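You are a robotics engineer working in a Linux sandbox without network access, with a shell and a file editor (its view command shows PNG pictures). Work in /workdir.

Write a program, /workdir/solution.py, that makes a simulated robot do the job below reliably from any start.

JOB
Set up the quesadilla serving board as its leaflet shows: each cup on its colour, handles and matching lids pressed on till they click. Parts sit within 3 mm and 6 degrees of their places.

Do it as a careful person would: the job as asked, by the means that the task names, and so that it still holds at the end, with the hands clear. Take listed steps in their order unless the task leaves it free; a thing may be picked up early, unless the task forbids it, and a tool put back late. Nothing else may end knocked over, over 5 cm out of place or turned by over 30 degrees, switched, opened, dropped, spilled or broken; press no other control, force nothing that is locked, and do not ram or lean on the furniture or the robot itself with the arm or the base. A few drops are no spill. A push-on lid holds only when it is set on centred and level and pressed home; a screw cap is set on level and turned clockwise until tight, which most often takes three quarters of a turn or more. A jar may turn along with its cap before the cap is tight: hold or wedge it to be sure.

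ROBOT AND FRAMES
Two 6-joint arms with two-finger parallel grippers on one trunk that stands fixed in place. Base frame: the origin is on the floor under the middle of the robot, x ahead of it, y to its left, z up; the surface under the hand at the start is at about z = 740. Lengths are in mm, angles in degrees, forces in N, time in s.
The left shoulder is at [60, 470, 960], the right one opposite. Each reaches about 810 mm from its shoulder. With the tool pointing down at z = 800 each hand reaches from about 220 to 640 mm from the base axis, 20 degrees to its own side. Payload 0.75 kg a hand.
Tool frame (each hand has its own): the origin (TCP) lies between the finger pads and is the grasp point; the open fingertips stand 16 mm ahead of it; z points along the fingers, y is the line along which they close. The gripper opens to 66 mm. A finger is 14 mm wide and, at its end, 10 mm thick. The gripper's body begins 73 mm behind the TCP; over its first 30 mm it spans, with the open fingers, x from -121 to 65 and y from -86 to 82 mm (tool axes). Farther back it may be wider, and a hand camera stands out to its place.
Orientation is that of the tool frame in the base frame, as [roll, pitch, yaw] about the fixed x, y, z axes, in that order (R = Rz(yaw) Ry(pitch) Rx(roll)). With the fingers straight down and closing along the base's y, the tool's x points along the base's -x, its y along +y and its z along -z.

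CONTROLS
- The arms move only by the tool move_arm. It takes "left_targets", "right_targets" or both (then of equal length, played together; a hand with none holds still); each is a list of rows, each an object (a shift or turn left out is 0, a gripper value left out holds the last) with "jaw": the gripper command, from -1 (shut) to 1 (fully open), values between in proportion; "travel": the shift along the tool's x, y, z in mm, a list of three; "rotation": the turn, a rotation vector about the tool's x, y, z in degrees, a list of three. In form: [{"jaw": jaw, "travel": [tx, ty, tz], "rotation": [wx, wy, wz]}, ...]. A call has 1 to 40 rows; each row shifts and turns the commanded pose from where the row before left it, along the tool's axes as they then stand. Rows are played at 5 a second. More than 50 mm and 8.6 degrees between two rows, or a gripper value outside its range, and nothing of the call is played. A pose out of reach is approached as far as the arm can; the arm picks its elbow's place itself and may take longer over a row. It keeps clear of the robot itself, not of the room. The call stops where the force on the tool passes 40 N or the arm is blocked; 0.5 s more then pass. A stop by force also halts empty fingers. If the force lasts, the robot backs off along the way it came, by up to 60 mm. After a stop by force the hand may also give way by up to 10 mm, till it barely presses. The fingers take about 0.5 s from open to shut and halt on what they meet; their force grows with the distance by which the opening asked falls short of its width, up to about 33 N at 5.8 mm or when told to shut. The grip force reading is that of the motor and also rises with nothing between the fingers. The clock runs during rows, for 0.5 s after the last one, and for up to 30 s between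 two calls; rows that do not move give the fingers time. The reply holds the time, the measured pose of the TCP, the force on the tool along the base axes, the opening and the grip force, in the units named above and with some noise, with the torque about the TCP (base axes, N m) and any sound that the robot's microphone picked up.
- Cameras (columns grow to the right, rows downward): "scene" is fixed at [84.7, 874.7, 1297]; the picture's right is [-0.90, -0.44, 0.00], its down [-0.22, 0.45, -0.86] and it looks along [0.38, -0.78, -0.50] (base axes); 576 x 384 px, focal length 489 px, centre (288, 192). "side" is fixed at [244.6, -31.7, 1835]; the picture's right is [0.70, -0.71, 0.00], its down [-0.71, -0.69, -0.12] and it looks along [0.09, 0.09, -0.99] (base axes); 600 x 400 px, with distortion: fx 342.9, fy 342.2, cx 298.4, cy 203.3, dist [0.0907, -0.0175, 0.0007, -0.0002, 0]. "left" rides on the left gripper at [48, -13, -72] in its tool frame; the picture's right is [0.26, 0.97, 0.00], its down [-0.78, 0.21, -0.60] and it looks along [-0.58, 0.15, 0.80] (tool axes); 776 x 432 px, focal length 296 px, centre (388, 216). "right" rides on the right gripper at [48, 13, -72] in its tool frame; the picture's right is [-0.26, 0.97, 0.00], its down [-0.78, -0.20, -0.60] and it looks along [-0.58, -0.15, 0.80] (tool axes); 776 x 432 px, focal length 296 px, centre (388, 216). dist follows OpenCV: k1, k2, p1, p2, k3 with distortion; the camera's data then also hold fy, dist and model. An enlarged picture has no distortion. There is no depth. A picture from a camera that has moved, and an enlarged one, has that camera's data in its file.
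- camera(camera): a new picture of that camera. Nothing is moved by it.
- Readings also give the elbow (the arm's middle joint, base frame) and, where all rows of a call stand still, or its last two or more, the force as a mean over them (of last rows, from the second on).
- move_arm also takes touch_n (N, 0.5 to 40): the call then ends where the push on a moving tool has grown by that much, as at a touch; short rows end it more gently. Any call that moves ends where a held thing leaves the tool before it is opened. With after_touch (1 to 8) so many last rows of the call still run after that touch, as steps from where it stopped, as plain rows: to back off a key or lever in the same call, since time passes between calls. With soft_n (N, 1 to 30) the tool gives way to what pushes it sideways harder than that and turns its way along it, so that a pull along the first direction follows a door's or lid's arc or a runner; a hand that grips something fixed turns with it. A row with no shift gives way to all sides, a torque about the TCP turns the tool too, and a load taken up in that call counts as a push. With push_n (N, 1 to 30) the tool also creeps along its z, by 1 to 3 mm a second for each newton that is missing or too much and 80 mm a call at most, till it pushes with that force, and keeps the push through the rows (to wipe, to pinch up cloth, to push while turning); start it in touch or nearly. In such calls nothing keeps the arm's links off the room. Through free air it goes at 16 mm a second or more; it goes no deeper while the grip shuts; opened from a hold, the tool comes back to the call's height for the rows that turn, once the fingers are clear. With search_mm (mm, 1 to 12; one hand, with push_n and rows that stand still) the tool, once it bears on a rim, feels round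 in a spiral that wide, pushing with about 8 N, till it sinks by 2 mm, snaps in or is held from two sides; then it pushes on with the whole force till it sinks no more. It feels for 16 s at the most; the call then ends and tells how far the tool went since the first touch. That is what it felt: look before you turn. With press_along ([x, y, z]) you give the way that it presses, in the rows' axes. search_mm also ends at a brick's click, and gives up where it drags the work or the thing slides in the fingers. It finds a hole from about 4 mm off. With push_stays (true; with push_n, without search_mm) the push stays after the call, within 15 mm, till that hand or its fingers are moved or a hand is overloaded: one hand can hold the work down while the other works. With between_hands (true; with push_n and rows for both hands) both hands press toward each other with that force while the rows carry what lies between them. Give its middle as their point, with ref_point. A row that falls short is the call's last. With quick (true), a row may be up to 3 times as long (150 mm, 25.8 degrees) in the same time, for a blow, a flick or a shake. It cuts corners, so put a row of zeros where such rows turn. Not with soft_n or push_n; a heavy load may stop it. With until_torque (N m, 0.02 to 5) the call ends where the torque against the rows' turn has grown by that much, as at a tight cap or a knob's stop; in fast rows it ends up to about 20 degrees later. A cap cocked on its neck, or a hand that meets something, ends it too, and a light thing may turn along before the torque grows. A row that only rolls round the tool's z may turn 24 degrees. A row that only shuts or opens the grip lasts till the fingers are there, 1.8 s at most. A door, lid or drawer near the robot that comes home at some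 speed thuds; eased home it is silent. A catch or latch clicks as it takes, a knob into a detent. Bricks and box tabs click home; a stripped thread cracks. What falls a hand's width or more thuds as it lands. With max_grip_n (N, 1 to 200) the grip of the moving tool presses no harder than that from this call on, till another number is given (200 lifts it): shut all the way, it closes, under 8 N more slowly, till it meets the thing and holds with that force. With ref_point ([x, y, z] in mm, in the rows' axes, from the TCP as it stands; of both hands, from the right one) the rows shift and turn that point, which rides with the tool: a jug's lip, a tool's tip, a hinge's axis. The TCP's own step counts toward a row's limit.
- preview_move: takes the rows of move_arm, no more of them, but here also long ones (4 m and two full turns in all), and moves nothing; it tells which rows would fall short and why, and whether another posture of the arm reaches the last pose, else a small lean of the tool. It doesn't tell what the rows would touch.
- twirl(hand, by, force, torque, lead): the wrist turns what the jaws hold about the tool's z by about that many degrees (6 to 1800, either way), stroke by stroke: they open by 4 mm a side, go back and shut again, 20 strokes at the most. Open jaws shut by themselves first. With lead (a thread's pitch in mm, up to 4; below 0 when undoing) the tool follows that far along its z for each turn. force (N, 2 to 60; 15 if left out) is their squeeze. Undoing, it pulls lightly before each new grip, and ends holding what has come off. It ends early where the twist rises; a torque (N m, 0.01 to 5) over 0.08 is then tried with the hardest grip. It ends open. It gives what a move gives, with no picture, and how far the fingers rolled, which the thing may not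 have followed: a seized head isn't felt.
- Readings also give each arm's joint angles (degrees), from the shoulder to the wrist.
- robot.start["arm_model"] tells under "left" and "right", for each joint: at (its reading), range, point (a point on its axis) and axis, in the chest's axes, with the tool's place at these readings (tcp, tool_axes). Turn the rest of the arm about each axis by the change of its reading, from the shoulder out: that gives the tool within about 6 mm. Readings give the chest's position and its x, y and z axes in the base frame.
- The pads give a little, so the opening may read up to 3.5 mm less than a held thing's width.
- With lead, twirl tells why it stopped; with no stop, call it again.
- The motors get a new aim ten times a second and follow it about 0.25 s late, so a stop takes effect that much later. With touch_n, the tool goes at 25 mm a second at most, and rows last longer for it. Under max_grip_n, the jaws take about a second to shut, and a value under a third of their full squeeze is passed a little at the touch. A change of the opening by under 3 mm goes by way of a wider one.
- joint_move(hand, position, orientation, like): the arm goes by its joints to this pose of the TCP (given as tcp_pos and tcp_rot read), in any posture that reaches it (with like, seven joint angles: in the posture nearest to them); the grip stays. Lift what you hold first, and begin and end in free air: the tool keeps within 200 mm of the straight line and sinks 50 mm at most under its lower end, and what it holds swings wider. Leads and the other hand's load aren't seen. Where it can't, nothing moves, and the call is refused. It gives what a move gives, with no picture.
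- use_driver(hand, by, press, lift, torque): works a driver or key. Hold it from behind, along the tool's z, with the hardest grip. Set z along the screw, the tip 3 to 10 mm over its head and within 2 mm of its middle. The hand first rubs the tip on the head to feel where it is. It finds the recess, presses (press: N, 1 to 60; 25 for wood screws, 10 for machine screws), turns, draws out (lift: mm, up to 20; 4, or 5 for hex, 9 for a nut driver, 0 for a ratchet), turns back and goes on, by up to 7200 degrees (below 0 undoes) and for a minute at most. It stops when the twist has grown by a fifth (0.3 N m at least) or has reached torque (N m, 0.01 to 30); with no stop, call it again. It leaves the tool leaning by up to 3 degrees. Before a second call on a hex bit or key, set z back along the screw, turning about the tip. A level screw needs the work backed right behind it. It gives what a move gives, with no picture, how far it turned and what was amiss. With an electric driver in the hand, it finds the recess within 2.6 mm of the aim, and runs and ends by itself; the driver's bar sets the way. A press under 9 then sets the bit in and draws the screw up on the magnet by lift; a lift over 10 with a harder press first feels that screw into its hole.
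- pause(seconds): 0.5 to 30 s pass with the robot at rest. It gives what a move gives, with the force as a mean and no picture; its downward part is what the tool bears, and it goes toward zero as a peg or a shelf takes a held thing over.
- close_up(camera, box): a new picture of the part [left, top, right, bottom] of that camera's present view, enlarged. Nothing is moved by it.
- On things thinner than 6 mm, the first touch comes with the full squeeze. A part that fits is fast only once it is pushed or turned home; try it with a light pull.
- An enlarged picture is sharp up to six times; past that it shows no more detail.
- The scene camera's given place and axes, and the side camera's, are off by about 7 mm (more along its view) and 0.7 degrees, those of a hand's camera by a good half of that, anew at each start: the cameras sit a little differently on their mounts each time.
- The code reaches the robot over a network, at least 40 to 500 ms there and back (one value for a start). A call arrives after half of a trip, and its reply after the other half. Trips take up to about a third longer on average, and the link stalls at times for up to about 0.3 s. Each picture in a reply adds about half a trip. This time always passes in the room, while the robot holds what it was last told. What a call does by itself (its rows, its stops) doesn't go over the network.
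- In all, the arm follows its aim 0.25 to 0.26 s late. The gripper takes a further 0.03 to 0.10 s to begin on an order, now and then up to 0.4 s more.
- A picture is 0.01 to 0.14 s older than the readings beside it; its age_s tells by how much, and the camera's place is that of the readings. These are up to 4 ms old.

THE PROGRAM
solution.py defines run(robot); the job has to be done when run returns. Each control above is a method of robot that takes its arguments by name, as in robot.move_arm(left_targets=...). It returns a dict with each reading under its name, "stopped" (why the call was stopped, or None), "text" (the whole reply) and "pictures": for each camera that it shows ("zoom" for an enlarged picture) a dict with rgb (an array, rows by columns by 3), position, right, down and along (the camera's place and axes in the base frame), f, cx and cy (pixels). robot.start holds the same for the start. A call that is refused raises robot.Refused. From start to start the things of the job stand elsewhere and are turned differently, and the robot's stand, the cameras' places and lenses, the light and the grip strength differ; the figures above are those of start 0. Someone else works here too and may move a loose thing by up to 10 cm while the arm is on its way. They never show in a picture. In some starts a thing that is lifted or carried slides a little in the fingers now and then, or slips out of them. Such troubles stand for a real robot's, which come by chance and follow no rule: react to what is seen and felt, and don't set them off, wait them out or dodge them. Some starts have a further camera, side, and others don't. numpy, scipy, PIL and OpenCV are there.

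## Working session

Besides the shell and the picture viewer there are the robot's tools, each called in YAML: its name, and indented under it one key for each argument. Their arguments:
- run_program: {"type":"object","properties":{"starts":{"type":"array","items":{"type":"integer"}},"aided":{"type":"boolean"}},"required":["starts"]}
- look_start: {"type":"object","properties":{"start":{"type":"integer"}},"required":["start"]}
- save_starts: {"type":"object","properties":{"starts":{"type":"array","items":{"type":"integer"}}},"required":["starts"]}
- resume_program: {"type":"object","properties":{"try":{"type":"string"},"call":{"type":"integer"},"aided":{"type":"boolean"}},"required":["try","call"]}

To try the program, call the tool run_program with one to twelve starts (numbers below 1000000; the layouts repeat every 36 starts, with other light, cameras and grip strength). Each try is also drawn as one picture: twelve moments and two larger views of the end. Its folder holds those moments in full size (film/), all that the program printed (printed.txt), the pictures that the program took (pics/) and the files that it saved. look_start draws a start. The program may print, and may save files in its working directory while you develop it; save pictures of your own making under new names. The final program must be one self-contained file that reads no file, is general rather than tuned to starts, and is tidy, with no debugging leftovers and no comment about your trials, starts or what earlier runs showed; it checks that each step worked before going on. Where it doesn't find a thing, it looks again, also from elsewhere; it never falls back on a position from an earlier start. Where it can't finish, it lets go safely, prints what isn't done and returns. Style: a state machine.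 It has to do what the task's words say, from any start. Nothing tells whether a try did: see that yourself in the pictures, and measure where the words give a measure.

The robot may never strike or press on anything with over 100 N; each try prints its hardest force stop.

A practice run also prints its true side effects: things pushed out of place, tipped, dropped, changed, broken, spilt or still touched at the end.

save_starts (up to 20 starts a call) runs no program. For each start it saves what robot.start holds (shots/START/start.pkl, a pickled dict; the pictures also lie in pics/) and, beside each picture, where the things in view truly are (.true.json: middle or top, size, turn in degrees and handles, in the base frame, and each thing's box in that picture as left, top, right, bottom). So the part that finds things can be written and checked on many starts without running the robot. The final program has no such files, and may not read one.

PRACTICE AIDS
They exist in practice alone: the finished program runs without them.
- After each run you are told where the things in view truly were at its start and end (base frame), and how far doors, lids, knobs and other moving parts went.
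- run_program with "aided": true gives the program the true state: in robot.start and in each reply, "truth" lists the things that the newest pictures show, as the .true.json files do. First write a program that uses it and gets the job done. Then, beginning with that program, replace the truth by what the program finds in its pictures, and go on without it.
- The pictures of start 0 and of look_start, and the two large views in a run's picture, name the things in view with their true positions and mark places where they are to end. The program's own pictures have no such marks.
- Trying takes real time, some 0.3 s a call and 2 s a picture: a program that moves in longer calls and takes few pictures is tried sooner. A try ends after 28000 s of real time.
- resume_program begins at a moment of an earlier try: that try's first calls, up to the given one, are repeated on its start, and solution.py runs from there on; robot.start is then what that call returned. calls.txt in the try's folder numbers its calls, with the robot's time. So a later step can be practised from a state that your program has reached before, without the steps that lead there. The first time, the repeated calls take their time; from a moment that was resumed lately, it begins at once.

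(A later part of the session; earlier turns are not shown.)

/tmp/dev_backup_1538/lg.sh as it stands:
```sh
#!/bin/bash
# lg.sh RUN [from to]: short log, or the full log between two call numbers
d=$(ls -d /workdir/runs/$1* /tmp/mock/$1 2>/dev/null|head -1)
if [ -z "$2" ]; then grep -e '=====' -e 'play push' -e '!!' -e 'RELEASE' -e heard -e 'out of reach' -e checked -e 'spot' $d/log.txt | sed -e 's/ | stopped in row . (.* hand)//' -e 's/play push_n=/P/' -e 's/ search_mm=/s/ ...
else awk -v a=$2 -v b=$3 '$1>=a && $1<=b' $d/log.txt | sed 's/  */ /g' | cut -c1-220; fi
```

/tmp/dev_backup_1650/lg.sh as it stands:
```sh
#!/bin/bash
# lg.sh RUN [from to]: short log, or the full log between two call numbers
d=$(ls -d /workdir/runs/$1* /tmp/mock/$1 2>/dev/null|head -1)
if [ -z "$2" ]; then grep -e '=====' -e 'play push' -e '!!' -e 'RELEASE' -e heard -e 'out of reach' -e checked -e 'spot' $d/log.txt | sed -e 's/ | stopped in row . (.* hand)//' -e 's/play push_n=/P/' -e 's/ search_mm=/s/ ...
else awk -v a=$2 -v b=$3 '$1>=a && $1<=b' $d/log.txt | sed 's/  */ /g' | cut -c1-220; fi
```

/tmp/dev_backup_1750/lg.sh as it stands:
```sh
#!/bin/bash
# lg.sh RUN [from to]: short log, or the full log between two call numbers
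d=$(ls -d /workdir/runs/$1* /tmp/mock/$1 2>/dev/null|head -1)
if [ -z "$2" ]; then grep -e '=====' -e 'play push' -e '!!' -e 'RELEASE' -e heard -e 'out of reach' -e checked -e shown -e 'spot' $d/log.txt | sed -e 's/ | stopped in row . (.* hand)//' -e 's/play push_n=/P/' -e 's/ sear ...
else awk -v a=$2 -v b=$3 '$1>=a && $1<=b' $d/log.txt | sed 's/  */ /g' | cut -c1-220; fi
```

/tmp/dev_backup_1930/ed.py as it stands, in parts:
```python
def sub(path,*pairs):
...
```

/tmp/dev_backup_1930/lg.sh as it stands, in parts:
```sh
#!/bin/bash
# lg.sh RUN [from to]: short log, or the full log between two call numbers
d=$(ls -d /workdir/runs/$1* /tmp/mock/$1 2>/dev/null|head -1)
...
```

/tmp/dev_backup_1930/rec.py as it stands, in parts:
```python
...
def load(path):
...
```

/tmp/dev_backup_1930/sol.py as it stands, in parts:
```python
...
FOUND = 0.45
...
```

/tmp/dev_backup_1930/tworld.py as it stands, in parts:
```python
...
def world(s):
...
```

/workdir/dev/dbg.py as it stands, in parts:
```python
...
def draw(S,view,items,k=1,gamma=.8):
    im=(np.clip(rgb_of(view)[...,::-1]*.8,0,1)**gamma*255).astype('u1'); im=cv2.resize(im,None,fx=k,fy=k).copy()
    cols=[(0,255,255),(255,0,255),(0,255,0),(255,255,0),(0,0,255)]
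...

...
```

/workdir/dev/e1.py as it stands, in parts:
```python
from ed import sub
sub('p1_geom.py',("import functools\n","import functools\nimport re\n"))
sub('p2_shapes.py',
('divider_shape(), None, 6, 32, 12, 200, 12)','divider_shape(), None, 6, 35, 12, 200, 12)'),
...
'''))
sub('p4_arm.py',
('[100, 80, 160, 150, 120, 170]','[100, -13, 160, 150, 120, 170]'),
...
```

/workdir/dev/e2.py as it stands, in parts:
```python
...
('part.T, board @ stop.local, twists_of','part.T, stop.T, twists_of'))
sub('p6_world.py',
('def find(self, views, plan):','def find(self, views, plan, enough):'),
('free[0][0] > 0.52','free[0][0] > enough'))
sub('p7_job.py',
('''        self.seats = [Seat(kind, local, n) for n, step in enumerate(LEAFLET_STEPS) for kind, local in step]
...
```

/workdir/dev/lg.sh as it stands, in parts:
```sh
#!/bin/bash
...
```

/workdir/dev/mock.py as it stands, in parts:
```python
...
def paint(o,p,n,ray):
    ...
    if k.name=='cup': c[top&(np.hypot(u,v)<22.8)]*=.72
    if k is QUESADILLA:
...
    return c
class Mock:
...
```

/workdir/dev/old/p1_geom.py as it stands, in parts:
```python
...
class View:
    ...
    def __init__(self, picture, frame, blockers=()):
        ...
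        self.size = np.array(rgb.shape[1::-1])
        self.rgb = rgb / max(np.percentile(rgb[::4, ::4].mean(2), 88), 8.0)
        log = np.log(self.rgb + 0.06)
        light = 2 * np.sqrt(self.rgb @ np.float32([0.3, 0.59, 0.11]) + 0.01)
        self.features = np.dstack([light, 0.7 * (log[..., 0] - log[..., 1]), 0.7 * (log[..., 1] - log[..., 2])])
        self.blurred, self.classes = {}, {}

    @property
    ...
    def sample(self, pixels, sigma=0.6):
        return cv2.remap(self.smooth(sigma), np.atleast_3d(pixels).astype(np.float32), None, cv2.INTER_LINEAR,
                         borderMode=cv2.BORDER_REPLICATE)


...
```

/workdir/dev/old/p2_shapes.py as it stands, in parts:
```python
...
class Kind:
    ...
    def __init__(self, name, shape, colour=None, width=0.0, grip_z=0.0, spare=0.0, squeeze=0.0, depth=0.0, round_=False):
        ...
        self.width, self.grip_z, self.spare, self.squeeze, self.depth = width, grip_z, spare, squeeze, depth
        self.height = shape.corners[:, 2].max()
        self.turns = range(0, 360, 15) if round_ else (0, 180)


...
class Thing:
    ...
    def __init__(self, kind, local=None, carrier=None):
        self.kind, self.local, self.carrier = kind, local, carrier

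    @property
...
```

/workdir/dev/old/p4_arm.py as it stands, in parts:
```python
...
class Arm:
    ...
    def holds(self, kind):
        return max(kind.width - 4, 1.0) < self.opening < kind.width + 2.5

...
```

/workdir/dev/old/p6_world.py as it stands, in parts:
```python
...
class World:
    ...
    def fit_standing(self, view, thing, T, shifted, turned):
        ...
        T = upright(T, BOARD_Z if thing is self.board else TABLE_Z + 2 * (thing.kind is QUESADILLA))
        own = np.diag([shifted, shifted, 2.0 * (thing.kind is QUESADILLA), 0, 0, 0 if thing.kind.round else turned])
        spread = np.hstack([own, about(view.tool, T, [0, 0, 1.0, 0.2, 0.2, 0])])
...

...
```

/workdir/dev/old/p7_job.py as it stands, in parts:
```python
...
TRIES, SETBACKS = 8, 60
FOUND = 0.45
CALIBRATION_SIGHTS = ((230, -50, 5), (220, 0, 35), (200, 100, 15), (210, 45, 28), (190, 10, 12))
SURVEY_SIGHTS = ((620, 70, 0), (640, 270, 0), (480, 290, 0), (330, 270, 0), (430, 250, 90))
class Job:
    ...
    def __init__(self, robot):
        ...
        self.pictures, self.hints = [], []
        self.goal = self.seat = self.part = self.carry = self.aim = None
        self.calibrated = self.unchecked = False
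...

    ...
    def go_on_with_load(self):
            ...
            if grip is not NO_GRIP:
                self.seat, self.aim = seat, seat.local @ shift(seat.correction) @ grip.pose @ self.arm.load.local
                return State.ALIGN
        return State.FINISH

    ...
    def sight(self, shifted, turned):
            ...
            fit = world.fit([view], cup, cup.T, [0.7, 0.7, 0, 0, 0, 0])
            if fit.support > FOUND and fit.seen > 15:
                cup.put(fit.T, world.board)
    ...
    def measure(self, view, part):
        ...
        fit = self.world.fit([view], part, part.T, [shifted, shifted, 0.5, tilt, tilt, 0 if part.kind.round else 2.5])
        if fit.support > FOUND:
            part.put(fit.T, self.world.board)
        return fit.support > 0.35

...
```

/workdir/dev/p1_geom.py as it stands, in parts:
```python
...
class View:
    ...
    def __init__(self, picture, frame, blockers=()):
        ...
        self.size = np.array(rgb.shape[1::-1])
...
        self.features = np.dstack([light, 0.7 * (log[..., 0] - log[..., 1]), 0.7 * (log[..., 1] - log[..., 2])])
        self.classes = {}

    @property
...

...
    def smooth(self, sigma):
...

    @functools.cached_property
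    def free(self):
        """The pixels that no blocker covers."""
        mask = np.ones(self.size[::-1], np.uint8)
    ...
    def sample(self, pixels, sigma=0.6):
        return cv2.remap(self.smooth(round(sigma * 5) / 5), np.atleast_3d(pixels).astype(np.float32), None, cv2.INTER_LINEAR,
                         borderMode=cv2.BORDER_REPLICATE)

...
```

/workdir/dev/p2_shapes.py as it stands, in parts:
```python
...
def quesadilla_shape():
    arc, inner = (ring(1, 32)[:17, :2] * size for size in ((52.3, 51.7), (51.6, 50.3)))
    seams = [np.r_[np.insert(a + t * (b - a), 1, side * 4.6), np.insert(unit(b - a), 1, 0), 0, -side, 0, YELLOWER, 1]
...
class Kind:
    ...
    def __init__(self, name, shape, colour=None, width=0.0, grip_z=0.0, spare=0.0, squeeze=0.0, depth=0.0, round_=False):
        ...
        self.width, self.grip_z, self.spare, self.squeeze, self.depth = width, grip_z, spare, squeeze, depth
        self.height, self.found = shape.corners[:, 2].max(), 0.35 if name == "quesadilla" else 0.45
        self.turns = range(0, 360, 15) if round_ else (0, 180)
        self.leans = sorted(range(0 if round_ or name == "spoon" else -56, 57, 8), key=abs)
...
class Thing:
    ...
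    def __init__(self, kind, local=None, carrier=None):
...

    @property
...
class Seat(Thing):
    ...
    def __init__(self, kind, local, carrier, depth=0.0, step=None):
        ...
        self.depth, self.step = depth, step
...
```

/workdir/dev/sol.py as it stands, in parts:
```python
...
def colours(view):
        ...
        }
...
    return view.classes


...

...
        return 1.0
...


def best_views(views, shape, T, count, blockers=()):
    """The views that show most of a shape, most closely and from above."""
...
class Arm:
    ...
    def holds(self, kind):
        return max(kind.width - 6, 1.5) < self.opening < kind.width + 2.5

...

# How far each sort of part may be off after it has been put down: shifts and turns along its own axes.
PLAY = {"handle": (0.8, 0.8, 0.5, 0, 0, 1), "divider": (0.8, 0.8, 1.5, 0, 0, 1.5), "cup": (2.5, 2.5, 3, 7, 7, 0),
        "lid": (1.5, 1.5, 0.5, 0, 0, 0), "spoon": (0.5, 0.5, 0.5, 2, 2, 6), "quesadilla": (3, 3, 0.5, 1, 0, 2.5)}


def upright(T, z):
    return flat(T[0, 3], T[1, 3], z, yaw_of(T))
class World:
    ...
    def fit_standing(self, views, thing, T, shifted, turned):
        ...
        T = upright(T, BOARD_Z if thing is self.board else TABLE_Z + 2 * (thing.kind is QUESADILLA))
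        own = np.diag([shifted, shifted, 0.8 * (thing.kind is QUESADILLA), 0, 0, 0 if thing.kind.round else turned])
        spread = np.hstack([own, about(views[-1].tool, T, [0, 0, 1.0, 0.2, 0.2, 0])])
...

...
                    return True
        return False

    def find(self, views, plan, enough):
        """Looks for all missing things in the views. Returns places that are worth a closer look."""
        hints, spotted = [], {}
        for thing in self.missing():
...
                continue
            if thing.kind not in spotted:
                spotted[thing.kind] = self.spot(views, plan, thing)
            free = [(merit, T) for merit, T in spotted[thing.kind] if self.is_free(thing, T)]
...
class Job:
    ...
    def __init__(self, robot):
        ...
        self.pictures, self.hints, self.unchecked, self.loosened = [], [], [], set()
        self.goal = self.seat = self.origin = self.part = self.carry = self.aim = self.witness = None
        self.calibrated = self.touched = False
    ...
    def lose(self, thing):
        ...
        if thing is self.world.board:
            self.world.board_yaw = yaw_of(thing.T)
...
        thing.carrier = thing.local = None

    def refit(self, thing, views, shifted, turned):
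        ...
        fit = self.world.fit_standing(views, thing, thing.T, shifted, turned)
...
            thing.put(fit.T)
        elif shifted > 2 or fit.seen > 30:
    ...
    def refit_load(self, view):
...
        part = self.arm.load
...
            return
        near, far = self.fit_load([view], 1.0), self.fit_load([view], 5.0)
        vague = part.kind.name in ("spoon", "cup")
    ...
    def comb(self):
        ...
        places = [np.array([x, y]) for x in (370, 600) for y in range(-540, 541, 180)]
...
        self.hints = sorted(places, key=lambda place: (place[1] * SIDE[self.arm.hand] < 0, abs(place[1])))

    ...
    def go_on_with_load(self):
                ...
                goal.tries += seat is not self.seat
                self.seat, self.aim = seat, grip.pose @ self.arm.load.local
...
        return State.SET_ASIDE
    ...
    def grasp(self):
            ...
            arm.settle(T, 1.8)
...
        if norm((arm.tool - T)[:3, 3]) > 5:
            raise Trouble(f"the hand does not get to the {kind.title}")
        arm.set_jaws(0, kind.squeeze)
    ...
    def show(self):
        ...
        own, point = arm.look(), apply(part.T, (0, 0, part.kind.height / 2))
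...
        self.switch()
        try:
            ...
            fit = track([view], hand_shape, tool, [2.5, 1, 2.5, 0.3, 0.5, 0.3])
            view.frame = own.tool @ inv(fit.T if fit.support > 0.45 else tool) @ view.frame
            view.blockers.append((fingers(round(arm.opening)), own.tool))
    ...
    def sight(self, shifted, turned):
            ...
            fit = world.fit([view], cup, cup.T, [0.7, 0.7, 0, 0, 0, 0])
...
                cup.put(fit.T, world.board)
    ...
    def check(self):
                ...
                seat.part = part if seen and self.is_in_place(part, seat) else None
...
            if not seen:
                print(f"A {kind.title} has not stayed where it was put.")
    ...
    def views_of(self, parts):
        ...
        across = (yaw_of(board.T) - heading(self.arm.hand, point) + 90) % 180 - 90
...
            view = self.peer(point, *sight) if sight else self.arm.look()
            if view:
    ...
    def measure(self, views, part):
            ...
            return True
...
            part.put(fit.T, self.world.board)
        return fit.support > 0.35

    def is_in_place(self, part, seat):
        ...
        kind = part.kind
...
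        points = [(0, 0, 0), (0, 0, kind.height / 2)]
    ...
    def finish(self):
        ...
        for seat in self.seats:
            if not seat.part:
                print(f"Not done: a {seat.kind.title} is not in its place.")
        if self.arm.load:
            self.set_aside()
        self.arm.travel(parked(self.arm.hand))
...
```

```bash
cd /workdir/dev; cp -r /workdir/dev /tmp/dev_backup_1930; cat > e.py <<'E'
from ed import sub
sub('p1_geom.py',
('''        self.rgb = rgb / max(np.percentile(rgb[::4, ::4].mean(2), 88), 8.0)
        log = np.log(self.rgb + 0.06)
        light = 2 * np.sqrt(self.rgb @ np.float32([0.3, 0.59, 0.11]) + 0.01)
''','''        rgb /= max(np.percentile(rgb[::4, ::4].mean(2), 88), 8.0)
        log = np.log(rgb + 0.06)
        light = 2 * np.sqrt(rgb @ np.float32([0.3, 0.59, 0.11]) + 0.01)
'''),
("        self.blurred, self.classes = {}, {}\n","        self.classes = {}\n"),
('''    def smooth(self, sigma):
        sigma = round(sigma * 5) / 5
        if sigma not in self.blurred:
            self.blurred[sigma] = cv2.GaussianBlur(self.features, (0, 0), sigma)
        return self.blurred[sigma]
''','''    @functools.lru_cache(maxsize=10)
    def smooth(self, sigma):
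        return cv2.GaussianBlur(self.features, (0, 0), sigma)
'''),
("cv2.remap(self.smooth(sigma), np.atleast_3d(pixels).astype(np.float32), None, cv2.INTER_LINEAR,\n                         borderMode",
 "cv2.remap(self.smooth(round(sigma * 5) / 5), np.atleast_3d(pixels).astype(np.float32), None, cv2.INTER_LINEAR,\n                         borderMode"))
sub('p2_shapes.py',("((51.9, 50.8), (51.1, 49.1))","((52.3, 51.7), (51.6, 50.3))"),
("self.part, self.tries, self.correction, self.attempts = None, 0, 0.0, []","self.part, self.tries, self.attempts = None, 0, []"),
("        self.height = shape.corners[:, 2].max()\n","        self.height, self.found = shape.corners[:, 2].max(), 0.35 if name == \"quesadilla\" else 0.45\n"))
sub('p3_seeing.py',
("        view.classes = {\n","        classes = {\n"),
("        }\n    return view.classes","        }\n        view.classes = {name: fits.astype(np.float16) for name, fits in classes.items()}\n    return view.classes"),
("def best_views(",'''def likeness(a, b, T):
    """How alike two views from a hand show the specks in the filling of a quesadilla, held at T in the first."""
    strip = apply(T, np.insert(50 * ring(1, 160)[8:73, :2], 1, 0, axis=1))
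    mask = cv2.polylines(np.zeros_like(a.free), [a.project(strip).astype(np.int32)], False, 1, 15)
    mask *= cv2.erode(a.free, np.ones((21, 21)), borderValue=0)
    A, B = (np.ascontiguousarray(view.smooth(1.0)[..., 0]) for view in (a, b))
    specks = cv2.goodFeaturesToTrack(A, 10, 0.08, 9, mask=mask, blockSize=7)
    if specks is None:
        return 1.0
    return np.median([cv2.matchTemplate(B[y - 9:y + 10, x - 9:x + 10], A[y - 7:y + 8, x - 7:x + 8], cv2.TM_CCOEFF_NORMED).max()
                      for x, y in specks.reshape(-1, 2).astype(int)])


def best_views('''))
sub('p4_arm.py',("max(kind.width - 4, 1.0) < self.opening","max(kind.width - 6, 1.5) < self.opening"))
sub('p6_world.py',("2.0 * (thing.kind is QUESADILLA), 0, 0, 0 if","0.8 * (thing.kind is QUESADILLA), 0, 0, 0 if"),
('''        for thing in self.missing():
            if thing.kind not in spotted:
''','''        for thing in self.missing():
            if self.reseat(views, thing):
                continue
            if thing.kind not in spotted:
'''),
("    def find(self, views, plan, enough):",'''    def reseat(self, views, part):
        """Looks for a part in the seats where it was last, or was about to be; tells whether it is in one."""
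        for seat in part.haunts:
            if seat.located and self.is_free(part, seat.T, seat.carrier):
                fit = self.fit(views, part, seat.T, 1.5 * np.array(PLAY[part.kind.name]))
                if fit.seen > 20 and fit.support > part.kind.found + 0.05:
                    part.put(fit.T, seat.carrier)
                    return True
        return False

    def find(self, views, plan, enough):'''),
("def upright(T, z):",'''# How far each sort of part may be off after it has been put down: shifts and turns along its own axes.
PLAY = {"handle": (0.8, 0.8, 0.5, 0, 0, 1), "divider": (0.8, 0.8, 1.5, 0, 0, 1.5), "cup": (2.5, 2.5, 3, 7, 7, 0),
        "lid": (1.5, 1.5, 0.5, 0, 0, 0), "spoon": (0.5, 0.5, 0.5, 2, 2, 6), "quesadilla": (3, 3, 0.5, 1, 0, 2.5)}


def upright(T, z):'''))
sub('p2_shapes.py',("        self.kind, self.local, self.carrier = kind, local, carrier\n","        self.kind, self.local, self.carrier, self.haunts = kind, local, carrier, []\n"))
sub('p7_job.py',
('''# How far each sort of part may be off after it has been put down: shifts and turns along its own axes.
PLAY = {"handle": (0.8, 0.8, 0.5, 0, 0, 1), "divider": (0.8, 0.8, 1.5, 0, 0, 1.5), "cup": (2.5, 2.5, 3, 7, 7, 0),
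        "lid": (1.5, 1.5, 0.5, 0, 0, 0), "spoon": (0.5, 0.5, 0.5, 2, 2, 6), "quesadilla": (3, 3, 0.5, 1, 0, 2.5)}
''',''),("FOUND = 0.45\n",""),
("self.carry = self.aim = None","self.carry = self.aim = self.witness = None"),
('''            self.world.board_yaw = yaw_of(thing.T)
''','''            self.world.board_yaw = yaw_of(thing.T)
        seats = (self.origin, self.seat) if thing is self.arm.load else (Seat(thing.kind, thing.local, thing.carrier),)
        thing.haunts = [seat for seat in seats if seat.carrier]
'''),
('''        if fit.support > FOUND:
            thing.put(fit.T)''','''        if fit.support > thing.kind.found:
            thing.put(fit.T)'''),
('''        """Corrects the held part's pose. How a spoon or a cup has slid is more than one view can tell."""
        part = self.arm.load
''','''        """Corrects the held part's pose. How a spoon, a cup or a quesadilla has slid is more than one view can tell."""
        part = self.arm.load
        if part.kind is QUESADILLA:
            if likeness(self.witness, view, self.witness.tool @ part.local) < 0.95 - 0.12 * self.shows:
                raise Trouble("the quesadilla seems to have moved in the fingers")
            return
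'''),
('''        self.hints = sorted(places,''','''        self.world.mistaken = []
        self.hints = sorted(places,'''),
('''shift(seat.correction) @ grip.pose @ self.arm.load.local
                return State.ALIGN''','''grip.pose @ self.arm.load.local
                return State.SHOW if seat.kind is QUESADILLA and not self.shows else State.ALIGN'''),
("        self.shows += 1\n","        self.shows, self.witness = self.shows + 1, own\n"),
("fit.T if fit.support > FOUND else tool","fit.T if fit.support > 0.45 else tool"),
("if fit.support > FOUND and fit.seen > 15:","if fit.support > cup.kind.found and fit.seen > 15:"),
('''                if not seat.part:
                    seat.tries += 1
                    seat.correction -= 0.7 * offset(seat.local, part.local)[0] * (kind is QUESADILLA)
''','''                seat.tries += not seat.part
'''),
('''        sights = [] if near and kind not in (SPOON, QUESADILLA) else [(170, across)] if near else [(220, across), (270, 0)]
        for sight in [None] * near + sights:
''','''        closely = {SPOON: [None, (170, across)], QUESADILLA: [(170, across), (210, 0)]}.get(kind, [None])
        for sight in closely if near else [(220, across), (270, 0)]:
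'''),
('''        if fit.support > FOUND:
            part.put(fit.T, self.world.board)
        return fit.support > 0.35''','''        if fit.support > part.kind.found:
            part.put(fit.T, self.world.board)
        return fit.support > 0.35'''),
("bound = 1.9 if kind is QUESADILLA and seat.tries < 4 and not seat.part else 2.9","bound = 2.9 if kind is not QUESADILLA or seat.tries > 3 else 2.5 if seat.part else 2.2"),
('''        if norm((arm.tool - T)[:3, 3]) > 5:
''','''        if (arm.tool - T)[2, 3] < -3:
            arm.move(T, 2, learn=False)
        if norm((arm.tool - T)[:3, 3]) > 5:
'''))
sub('dbg.py',("np.clip(view.rgb[...,::-1]*.8,0,1)","np.clip(rgb_of(view)[...,::-1]*.8,0,1)"))
open('dbg.py','a').write('''
def rgb_of(view):
    F=view.features; a,b=np.exp(F[...,1]/.7),np.exp(-F[...,2]/.7); L=(F[...,0]/2)**2-.01
    g=(L+.06)/(.3*a+.59+.11*b); return np.dstack([a*g,g,b*g])-.06
''')
sub('mock.py',("    if k is QUESADILLA: c[(abs(v)<4.8)&(n[:,2]>-.5)]=(240,165,45)\n","""    if k is QUESADILLA:
        f=(abs(v)<4.8)&(n[:,2]>-.5); c[f]=(240,165,45); a=np.degrees(np.arctan2(p[:,2],u))
        for i,b in enumerate(np.cumsum([9,13,7,15,11,8,16,10,12,7,14,9,13,11,15])): c[f&(np.hypot((a-b)*.9,v-2.5*np.sin(i*2.))<1.7)]=((60,45,30),(190,50,40))[i%2]
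"""))
E
python e.py && python build.py x1.py && grep -n FOUND sol.py; (OMP_NUM_THREADS=1 /usr/bin/time -v python mock.py 0 'seed=1' 2>&1 | grep -v '^\s' ; echo; ) & (OMP_NUM_THREADS=1 python mock.py 8 'seed=1,slides={21:(6,2,5)}' 2>&1 | tail; ) ; wait
```

```text
1883 lines
bash: line 219: /usr/bin/time: No such file or directory

126 INSERT: the handle did not click
223 GRASP: the hand does not get to the divider
   mock 595 SLIDE quesadilla 6 2 5
start 8 {'seed': 1, 'slides': {21: (6, 2, 5)}} ['green lid 0.8'] 747 calls 99s
```

```bash
cd /workdir/dev; bash lg.sh 8_1 | awk '$1>380' | cut -c1-150 | head -70; bash lg.sh 8_1 | grep -n -B3 -A3 'green lid' | head -30
```

```text
389 P3 [490.1 31.9 794.7] op 50.3 F [0 0 0] 
389 -- RELEASE height -0.0 off [0.9 0.2]
394 checked green cup [-0.4 0.3 -0.1 -0.8 -0.1 30.0] ok 
394 ===== red lid from [ 617.0 -319.7 738.9] to [ 54.0 -63.0] right cost 0.5 lean 8 open 34
415 P14s3.0 [364.2 28.0 811.9] op 15.3 F [0 0 0] heard: snap
415 -- RELEASE height 0.2 off [-0.0 0.1]
420 checked red lid [ -0.2 0.8 0.4 0.0 0.0 135.0] ok 
420 ===== white lid from [639.8 -52.9 738.7] to [54.0 0.0] right cost 10.5 lean 48 open 34
440 P14s3.0 [424.0 29.6 809.8] op 13.3 F [0 0 0] heard: snap
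440 -- RELEASE height 0.1 off [2.1 0.1]
445 checked white lid [-1.1 -0.6 0.1 -0.0 0.0 45.0] ok 
445 ===== green lid from [ 296.2 -345.3 739.0] to [54.0 63.0] right cost 4.1 lean 24 open 34
467 P14s3.0 [486.5 29.0 811.0] op 15.0 F [0 0 0] heard: snap
467 -- RELEASE height -0.7 off [-0.4 -0.2]
472 checked green lid [-2.0 2.0 0.0 0.0 -0.0 15.0] ok 
472 ===== spoon from [367.0 355.2 744.0] to [105.0 63.0] left cost 3.3 lean 32 open 31
499 P3 [490.7 -18.8 805.1] op 6.3 F [0 0 0] 
499 -- RELEASE height -0.6 off [0.5 0.5]
515 checked spoon [-0.0 0.2 0.1 -0.1 0.1 -0.3] ok 
515 ===== spoon from [368.1 405.1 743.9] to [105.0 0.0] left cost 1.5 lean 24 open 31
535 P3 [427.6 -22.5 805.3] op 6.3 F [0 0 0] 
535 -- RELEASE height -0.4 off [ 0.5 -0.4]
550 checked spoon [-0.1 0.2 0.0 -0.1 0.2 0.0] ok 
550 ===== spoon from [366.4 305.1 743.9] to [105.0 -63.0] left cost 0.7 lean 8 open 31
568 P3 [364.5 -27.7 818.8] op 6.3 F [0 0 0] 
569 P7s3.0 [364.5 -26.1 804.7] op 6.3 F [0 0 0] 
570 -- RELEASE height 0.4 off [-0.4 -0.5]
584 checked spoon [ 0.0 -0.1 -0.0 0.1 -0.1 3.0] ok 
584 ===== quesadilla from [597.3 437.8 741.3] to [-10.5 0.0] left cost 1.3 lean 0 open 25
601 shown quesadilla [-9.8 0.0 -2.6 -0.0 5.1 -0.0]
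615 -- RELEASE height 0.3 off [-0.8 0.5]
623 checked quesadilla [-0.4 -0.2 0.0 -0.0 -0.0 -0.0] ok 
623 ===== quesadilla from [600.1 318.6 742.4] to [-39.5 0.0] left cost 3.2 lean 8 open 25
640 shown quesadilla [-0.4 0.1 0.6 0.0 -0.0 -0.1]
652 -- RELEASE height -0.1 off [-0.3 0.6]
660 checked quesadilla [-0.3 0.4 0.0 0.0 -0.0 0.3] ok 
660 ===== quesadilla from [600.1 284.5 742.4] to [-68.5 0.0] left cost 3.5 lean 8 open 25
679 shown quesadilla [-0.5 -0.0 0.7 -0.1 0.0 -0.1]
692 -- RELEASE height 0.5 off [-0.6 0.9]
700 checked quesadilla [-0.6 0.8 0.0 0.1 -0.0 0.1] ok 
700 ===== quesadilla from [684.6 321.1 740.6] to [-97.5 0.0] left cost 15.2 lean 32 open 47
719 shown quesadilla [-0.2 -0.0 -0.5 -0.1 0.0 0.0]
730 -- RELEASE height 1.0 off [-0.9 0.3]
738 checked quesadilla [-0.4 0.1 0.0 -0.1 -0.0 -0.2] ok 
742 checked spoon [ 0.1 -0.2 -0.1 0.1 0.1 0.2] ok 
742 checked spoon [-0.1 0.4 0.1 -0.2 0.4 -0.2] ok 
742 checked spoon [-0.1 0.4 0.1 0.4 0.1 2.9] ok 
746 checked quesadilla [-0.4 0.3 0.0 0.0 -0.0 -0.2] ok 
746 checked quesadilla [-0.6 1.0 0.1 0.1 -0.0 0.1] ok 
746 checked quesadilla [-0.4 0.5 0.1 0.1 0.0 0.3] ok 
746 checked quesadilla [-0.4 -0.3 0.0 0.0 0.0 0.1] ok 
5-52 spot green cup 0.71(373,-135,0) 0.66(373,-135,0) 0.61(373,-134,0) 0.58(372,-134,0) 0.56(373,-135,0) 0.41(301,-334,0) 0.29(297,-335,0)
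6-52 spot red lid 0.84(616,-319,0) 0.72(617,-319,0) 0.66(616,-319,0) 0.66(617,-319,0)
7-52 spot white lid 0.64(639,-52,0) 0.54(639,-52,0)
8:52 spot green lid 0.85(296,-345,0) 0.73(296,-345,0) 0.68(296,-345,0) 0.67(296,-345,0) 0.65(296,-345,0)
9-52 spot quesadilla 0.76(600,284,0) 0.71(600,284,179) 0.68(684,321,78) 0.68(597,437,3) 0.66(600,318,0) 0.59(603,317,0) 0.44(597,437,-176)
10-52 ===== handle from [ 589.9 -189.1 739.7] to [-40.0 -72.0] RELAY right cost 2.3 lean 24 open 32
11-71 -- RELEASE height 1.0 off [ 0.4 -0.3]
--
64-440 P14s3.0 [424.0 29.6 809.8] op 13.3 F [0 0 0] heard: snap
65-440 -- RELEASE height 0.1 off [2.1 0.1]
66-445 checked white lid [-1.1 -0.6 0.1 -0.0 0.0 45.0] ok 
67:445 ===== green lid from [ 296.2 -345.3 739.0] to [54.0 63.0] right cost 4.1 lean 24 open 34
68-467 P14s3.0 [486.5 29.0 811.0] op 15.0 F [0 0 0] heard: snap
69-467 -- RELEASE height -0.7 off [-0.4 -0.2]
70:472 checked green lid [-2.0 2.0 0.0 0.0 -0.0 15.0] ok 
71-472 ===== spoon from [367.0 355.2 744.0] to [105.0 63.0] left cost 3.3 lean 32 open 31
72-499 P3 [490.7 -18.8 805.1] op 6.3 F [0 0 0] 
73-499 -- RELEASE height -0.6 off [0.5 0.5]
```

```bash
cd /workdir/dev; bash lg.sh 8_1 445 472 | cut -c1-150
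```

```text
445 fit 151 board sup 0.84 seen 244 share 0.44 d [-0.0 0.1 0.0 0.0 -0.0 -0.1] at [424.6 82.7 764.0]
445 fit 152 white lid sup 0.72 seen 70 share 0.67 d [0.2 0.5 0.1 0.0 0.0 0.0] at [425.7 29.8 783.7]
445 checked white lid [-1.1 -0.6 0.1 -0.0 0.0 45.0] ok 
445 ===== green lid from [ 296.2 -345.3 739.0] to [54.0 63.0] right cost 4.1 lean 24 open 34
446 move r 1 [385.7 27.1 864.3] err [ 0.4 -0.6 3.1] 0.4 Fz 0 op 66.0 
448 move r 24 [ 306.6 -363.6 833.2] err [2.2 0.5 1.7] 0.6 Fz 0 op 66.0 
449 fit 153 green lid sup 0.90 seen 101 share 1.00 d [ 0.0 0.9 -0.6 -0.0 -0.0 -0.0] at [ 296.2 -344.4 739.4]
450 move r 3 [ 300.2 -351.2 798.4] err [0.8 0.2 0.8] 0.6 Fz 0 op 66.0 
451 fit 154 green lid sup 0.90 seen 101 share 1.00 d [ 0.1 -0.1 -0.4 -0.0 -0.0 -0.0] at [ 296.3 -344.5 739.6]
451 -- GRASP
452 move r 4 [ 298.3 -347.9 787.5] err [-2.4 -0.7 -1.3] 0.2 Fz 0 op 34.0 
453 move r 4 [ 296.6 -345.0 773.2] err [-3.5 -0.6 -0.5] 0.3 Fz 0 op 34.0 
454 move r 3 [ 296.6 -345.0 768.2] err [3.7 0.8 0.6] 0.5 Fz 0 op 34.0 
455 move r 2 [ 296.6 -345.0 768.2] err [2.8 1.2 0.1] 0.6 Fz 0 op 34.0 
456 move r 2 [ 296.6 -345.0 768.2] err [-0.5 0.1 -0.5] 0.3 Fz 0 op 34.0 
457 play max_grip_n=200 [ 296.2 -345.0 767.6] op 15.0 grip 0 F [0 0 0] 
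458 move r 3 [ 296.2 -345.0 775.6] err [-1.0 -0.1 0.1] 0.1 Fz 0 op 15.0 
459 move r 5 [ 296.2 -345.0 812.6] err [-0.5 -0.3 -0.6] 0.1 Fz 0 op 15.0 
459 -- ALIGN
460 move r 19 [489.5 31.0 864.6] err [-1.1 -0.9 -1.4] 0.1 Fz 0 op 15.0 
461 fit 155 green lid sup 0.78 seen 68 share 0.67 d [-0.0 -0.0 0.0 -0.2 -0.1 -0.0] at [488.6 30.3 835.3]
461 fit 156 green lid sup 0.73 seen 68 share 0.65 d [ 0.5 -1.1 0.0 -5.7 -3.1 0.0] at [487.7 29.5 835.3]
461 fit 157 board sup 0.93 seen 182 share 0.33 d [-0.1 -0.6 0.2 -0.0 0.0 0.1] at [424.0 82.8 764.2]
461 fit 158 green cup sup 0.95 seen 56 share 0.43 d [ 0.0 -0.0 0.0 0.0 0.0 0.0] at [489.1 31.4 755.1]
462 move r 5 [488.8 31.0 827.7] err [-0.9 0.1 1.7] 0.2 Fz 0 op 15.0 
463 fit 159 green lid sup 0.61 seen 67 share 0.65 d [-0.0 0.0 -0.1 -1.0 -0.5 -0.0] at [488.3 31.4 801.3]
463 fit 160 green lid sup 0.73 seen 68 share 0.65 d [ 0.5 -1.0 -0.1 -6.9 -3.6 0.0] at [487.5 30.7 801.3]
463 fit 161 board sup 0.89 seen 144 share 0.27 d [-0.0 0.0 0.2 -0.0 0.0 0.0] at [424.0 82.9 764.2]
463 fit 162 green cup sup 0.84 seen 48 share 0.37 d [-0.0 0.1 0.0 0.0 0.0 0.0] at [489.2 31.5 755.1]
464 move r 13 [487.0 29.2 822.7] err [-0.8 0.4 -0.7] 0.1 Fz 0 op 15.0 
464 -- INSERT
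465 move r 1 [487.0 29.2 819.7] err [-0.5 0.3 0.2] 0.2 Fz 0 op 15.0 
466 move r 5 [487.0 29.2 813.2] err [-0.2 0.0 1.3] 0.4 Fz 0 op 15.0 
467 play push_n=14 search_mm=3.0 [486.5 29.0 811.0] op 15.0 grip 0 F [0 0 0] heard: snap
467 -- RELEASE height -0.7 off [-0.4 -0.2]
468 play max_grip_n=200.0 [486.5 29.0 811.0] op 26.8 grip 0 F [0 0 0] 
468 -- WITHDRAW
469 move r 3 [486.5 29.0 819.0] err [-0.9 -1.1 0.6] 0.1 Fz 0 op 26.8 
470 move r 4 [486.5 29.0 843.0] err [0.3 1.3 1.2] 0.3 Fz 0 op 26.8 
471 move r 3 [468.2 9.6 873.3] err [1.7 1.7 2.5] 0.4 Fz 0 op 66.0 
471 -- CHECK
472 fit 163 board sup 0.83 seen 219 share 0.40 d [ 0.1 -0.1 0.3 -0.0 0.0 -0.1] at [423.9 82.8 764.3]
472 fit 164 green lid sup 0.69 seen 64 share 0.63 d [-1.1 1.9 0.0 0.0 0.0 0.0] at [490.6 33.0 783.8]
472 checked green lid [-2.0 2.0 0.0 0.0 -0.0 15.0] ok 
472 ===== spoon from [367.0 355.2 744.0] to [105.0 63.0] left cost 3.3 lean 32 open 31
```

```bash
cd /workdir/runs; python - <<'E'
import re,glob,collections
for d in sorted(glob.glob('0[12]*')):
    try: L=open(d+'/log.txt').read().split('\n')
    except: continue
    if d<'017': continue
    F=[re.match(r'(\d+) fit (\d+) (.*?) sup ([\d.]+) seen (\d+) share [\d.]+ d \[(.*?)\]',l) for l in L]
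    n=collections.Counter()
    for a,b,c in zip(F,F[1:],F[2:]):
        if a and b and c and a[1]==b[1] and a[3]==b[3]!=c[3] and a[3].split()[-1] in('handle','divider','lid'):
            n[a[3].split()[-1]]+=1
            if float(b[4])>max(float(a[4])+.1,.5): print(d,a[1],a[3],a[4],b[4],' '.join(b[6].split()))
    print(d,dict(n))
E
```

```text
017_start5 141 divider 0.77 0.90 6.8 0.4 1.7 0.4 -11.7 -0.0
017_start5 {'handle': 4, 'divider': 12, 'lid': 6}
018_start1 {'handle': 4, 'divider': 17, 'lid': 6}
018_start9 {'handle': 4, 'divider': 13, 'lid': 6}
019_start15 83 handle 0.58 0.80 6.5 -0.7 -6.6 -0.2 -6.1 0.3
019_start15 85 handle 0.56 0.74 6.8 -0.7 -6.1 -0.2 -4.1 0.7
019_start15 {'handle': 6, 'divider': 11, 'lid': 6}
019_start3 {'handle': 4, 'divider': 13, 'lid': 6}
020_start0 96 handle 0.71 0.81 3.7 -0.2 0.1 -0.2 -0.1 -0.2
020_start0 {'handle': 6, 'divider': 14, 'lid': 6}
020_start10 {}
020_start11 97 handle 0.80 0.95 2.2 -0.2 -5.5 0.0 -3.6 -0.1
020_start11 189 divider 0.72 0.91 5.4 0.1 -2.0 0.0 -8.3 0.2
020_start11 {'handle': 4, 'divider': 18, 'lid': 6}
020_start12 {}
020_start15 {}
020_start16 221 divider 0.73 0.92 -1.7 -0.1 -4.7 -0.0 3.0 -0.3
020_start16 {'handle': 4, 'divider': 13, 'lid': 6}
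020_start17 192 divider 0.70 0.87 3.6 0.2 0.2 -0.0 -5.9 0.2
020_start17 {'handle': 4, 'divider': 15, 'lid': 6}
020_start18 {}
020_start19 {}
020_start3 {}
020_start7 {'handle': 4, 'divider': 13, 'lid': 6}
020_start8 233 divider 0.76 0.87 1.0 -0.2 -5.3 -0.2 -2.1 0.0
020_start8 {'handle': 4, 'divider': 14, 'lid': 6}
```

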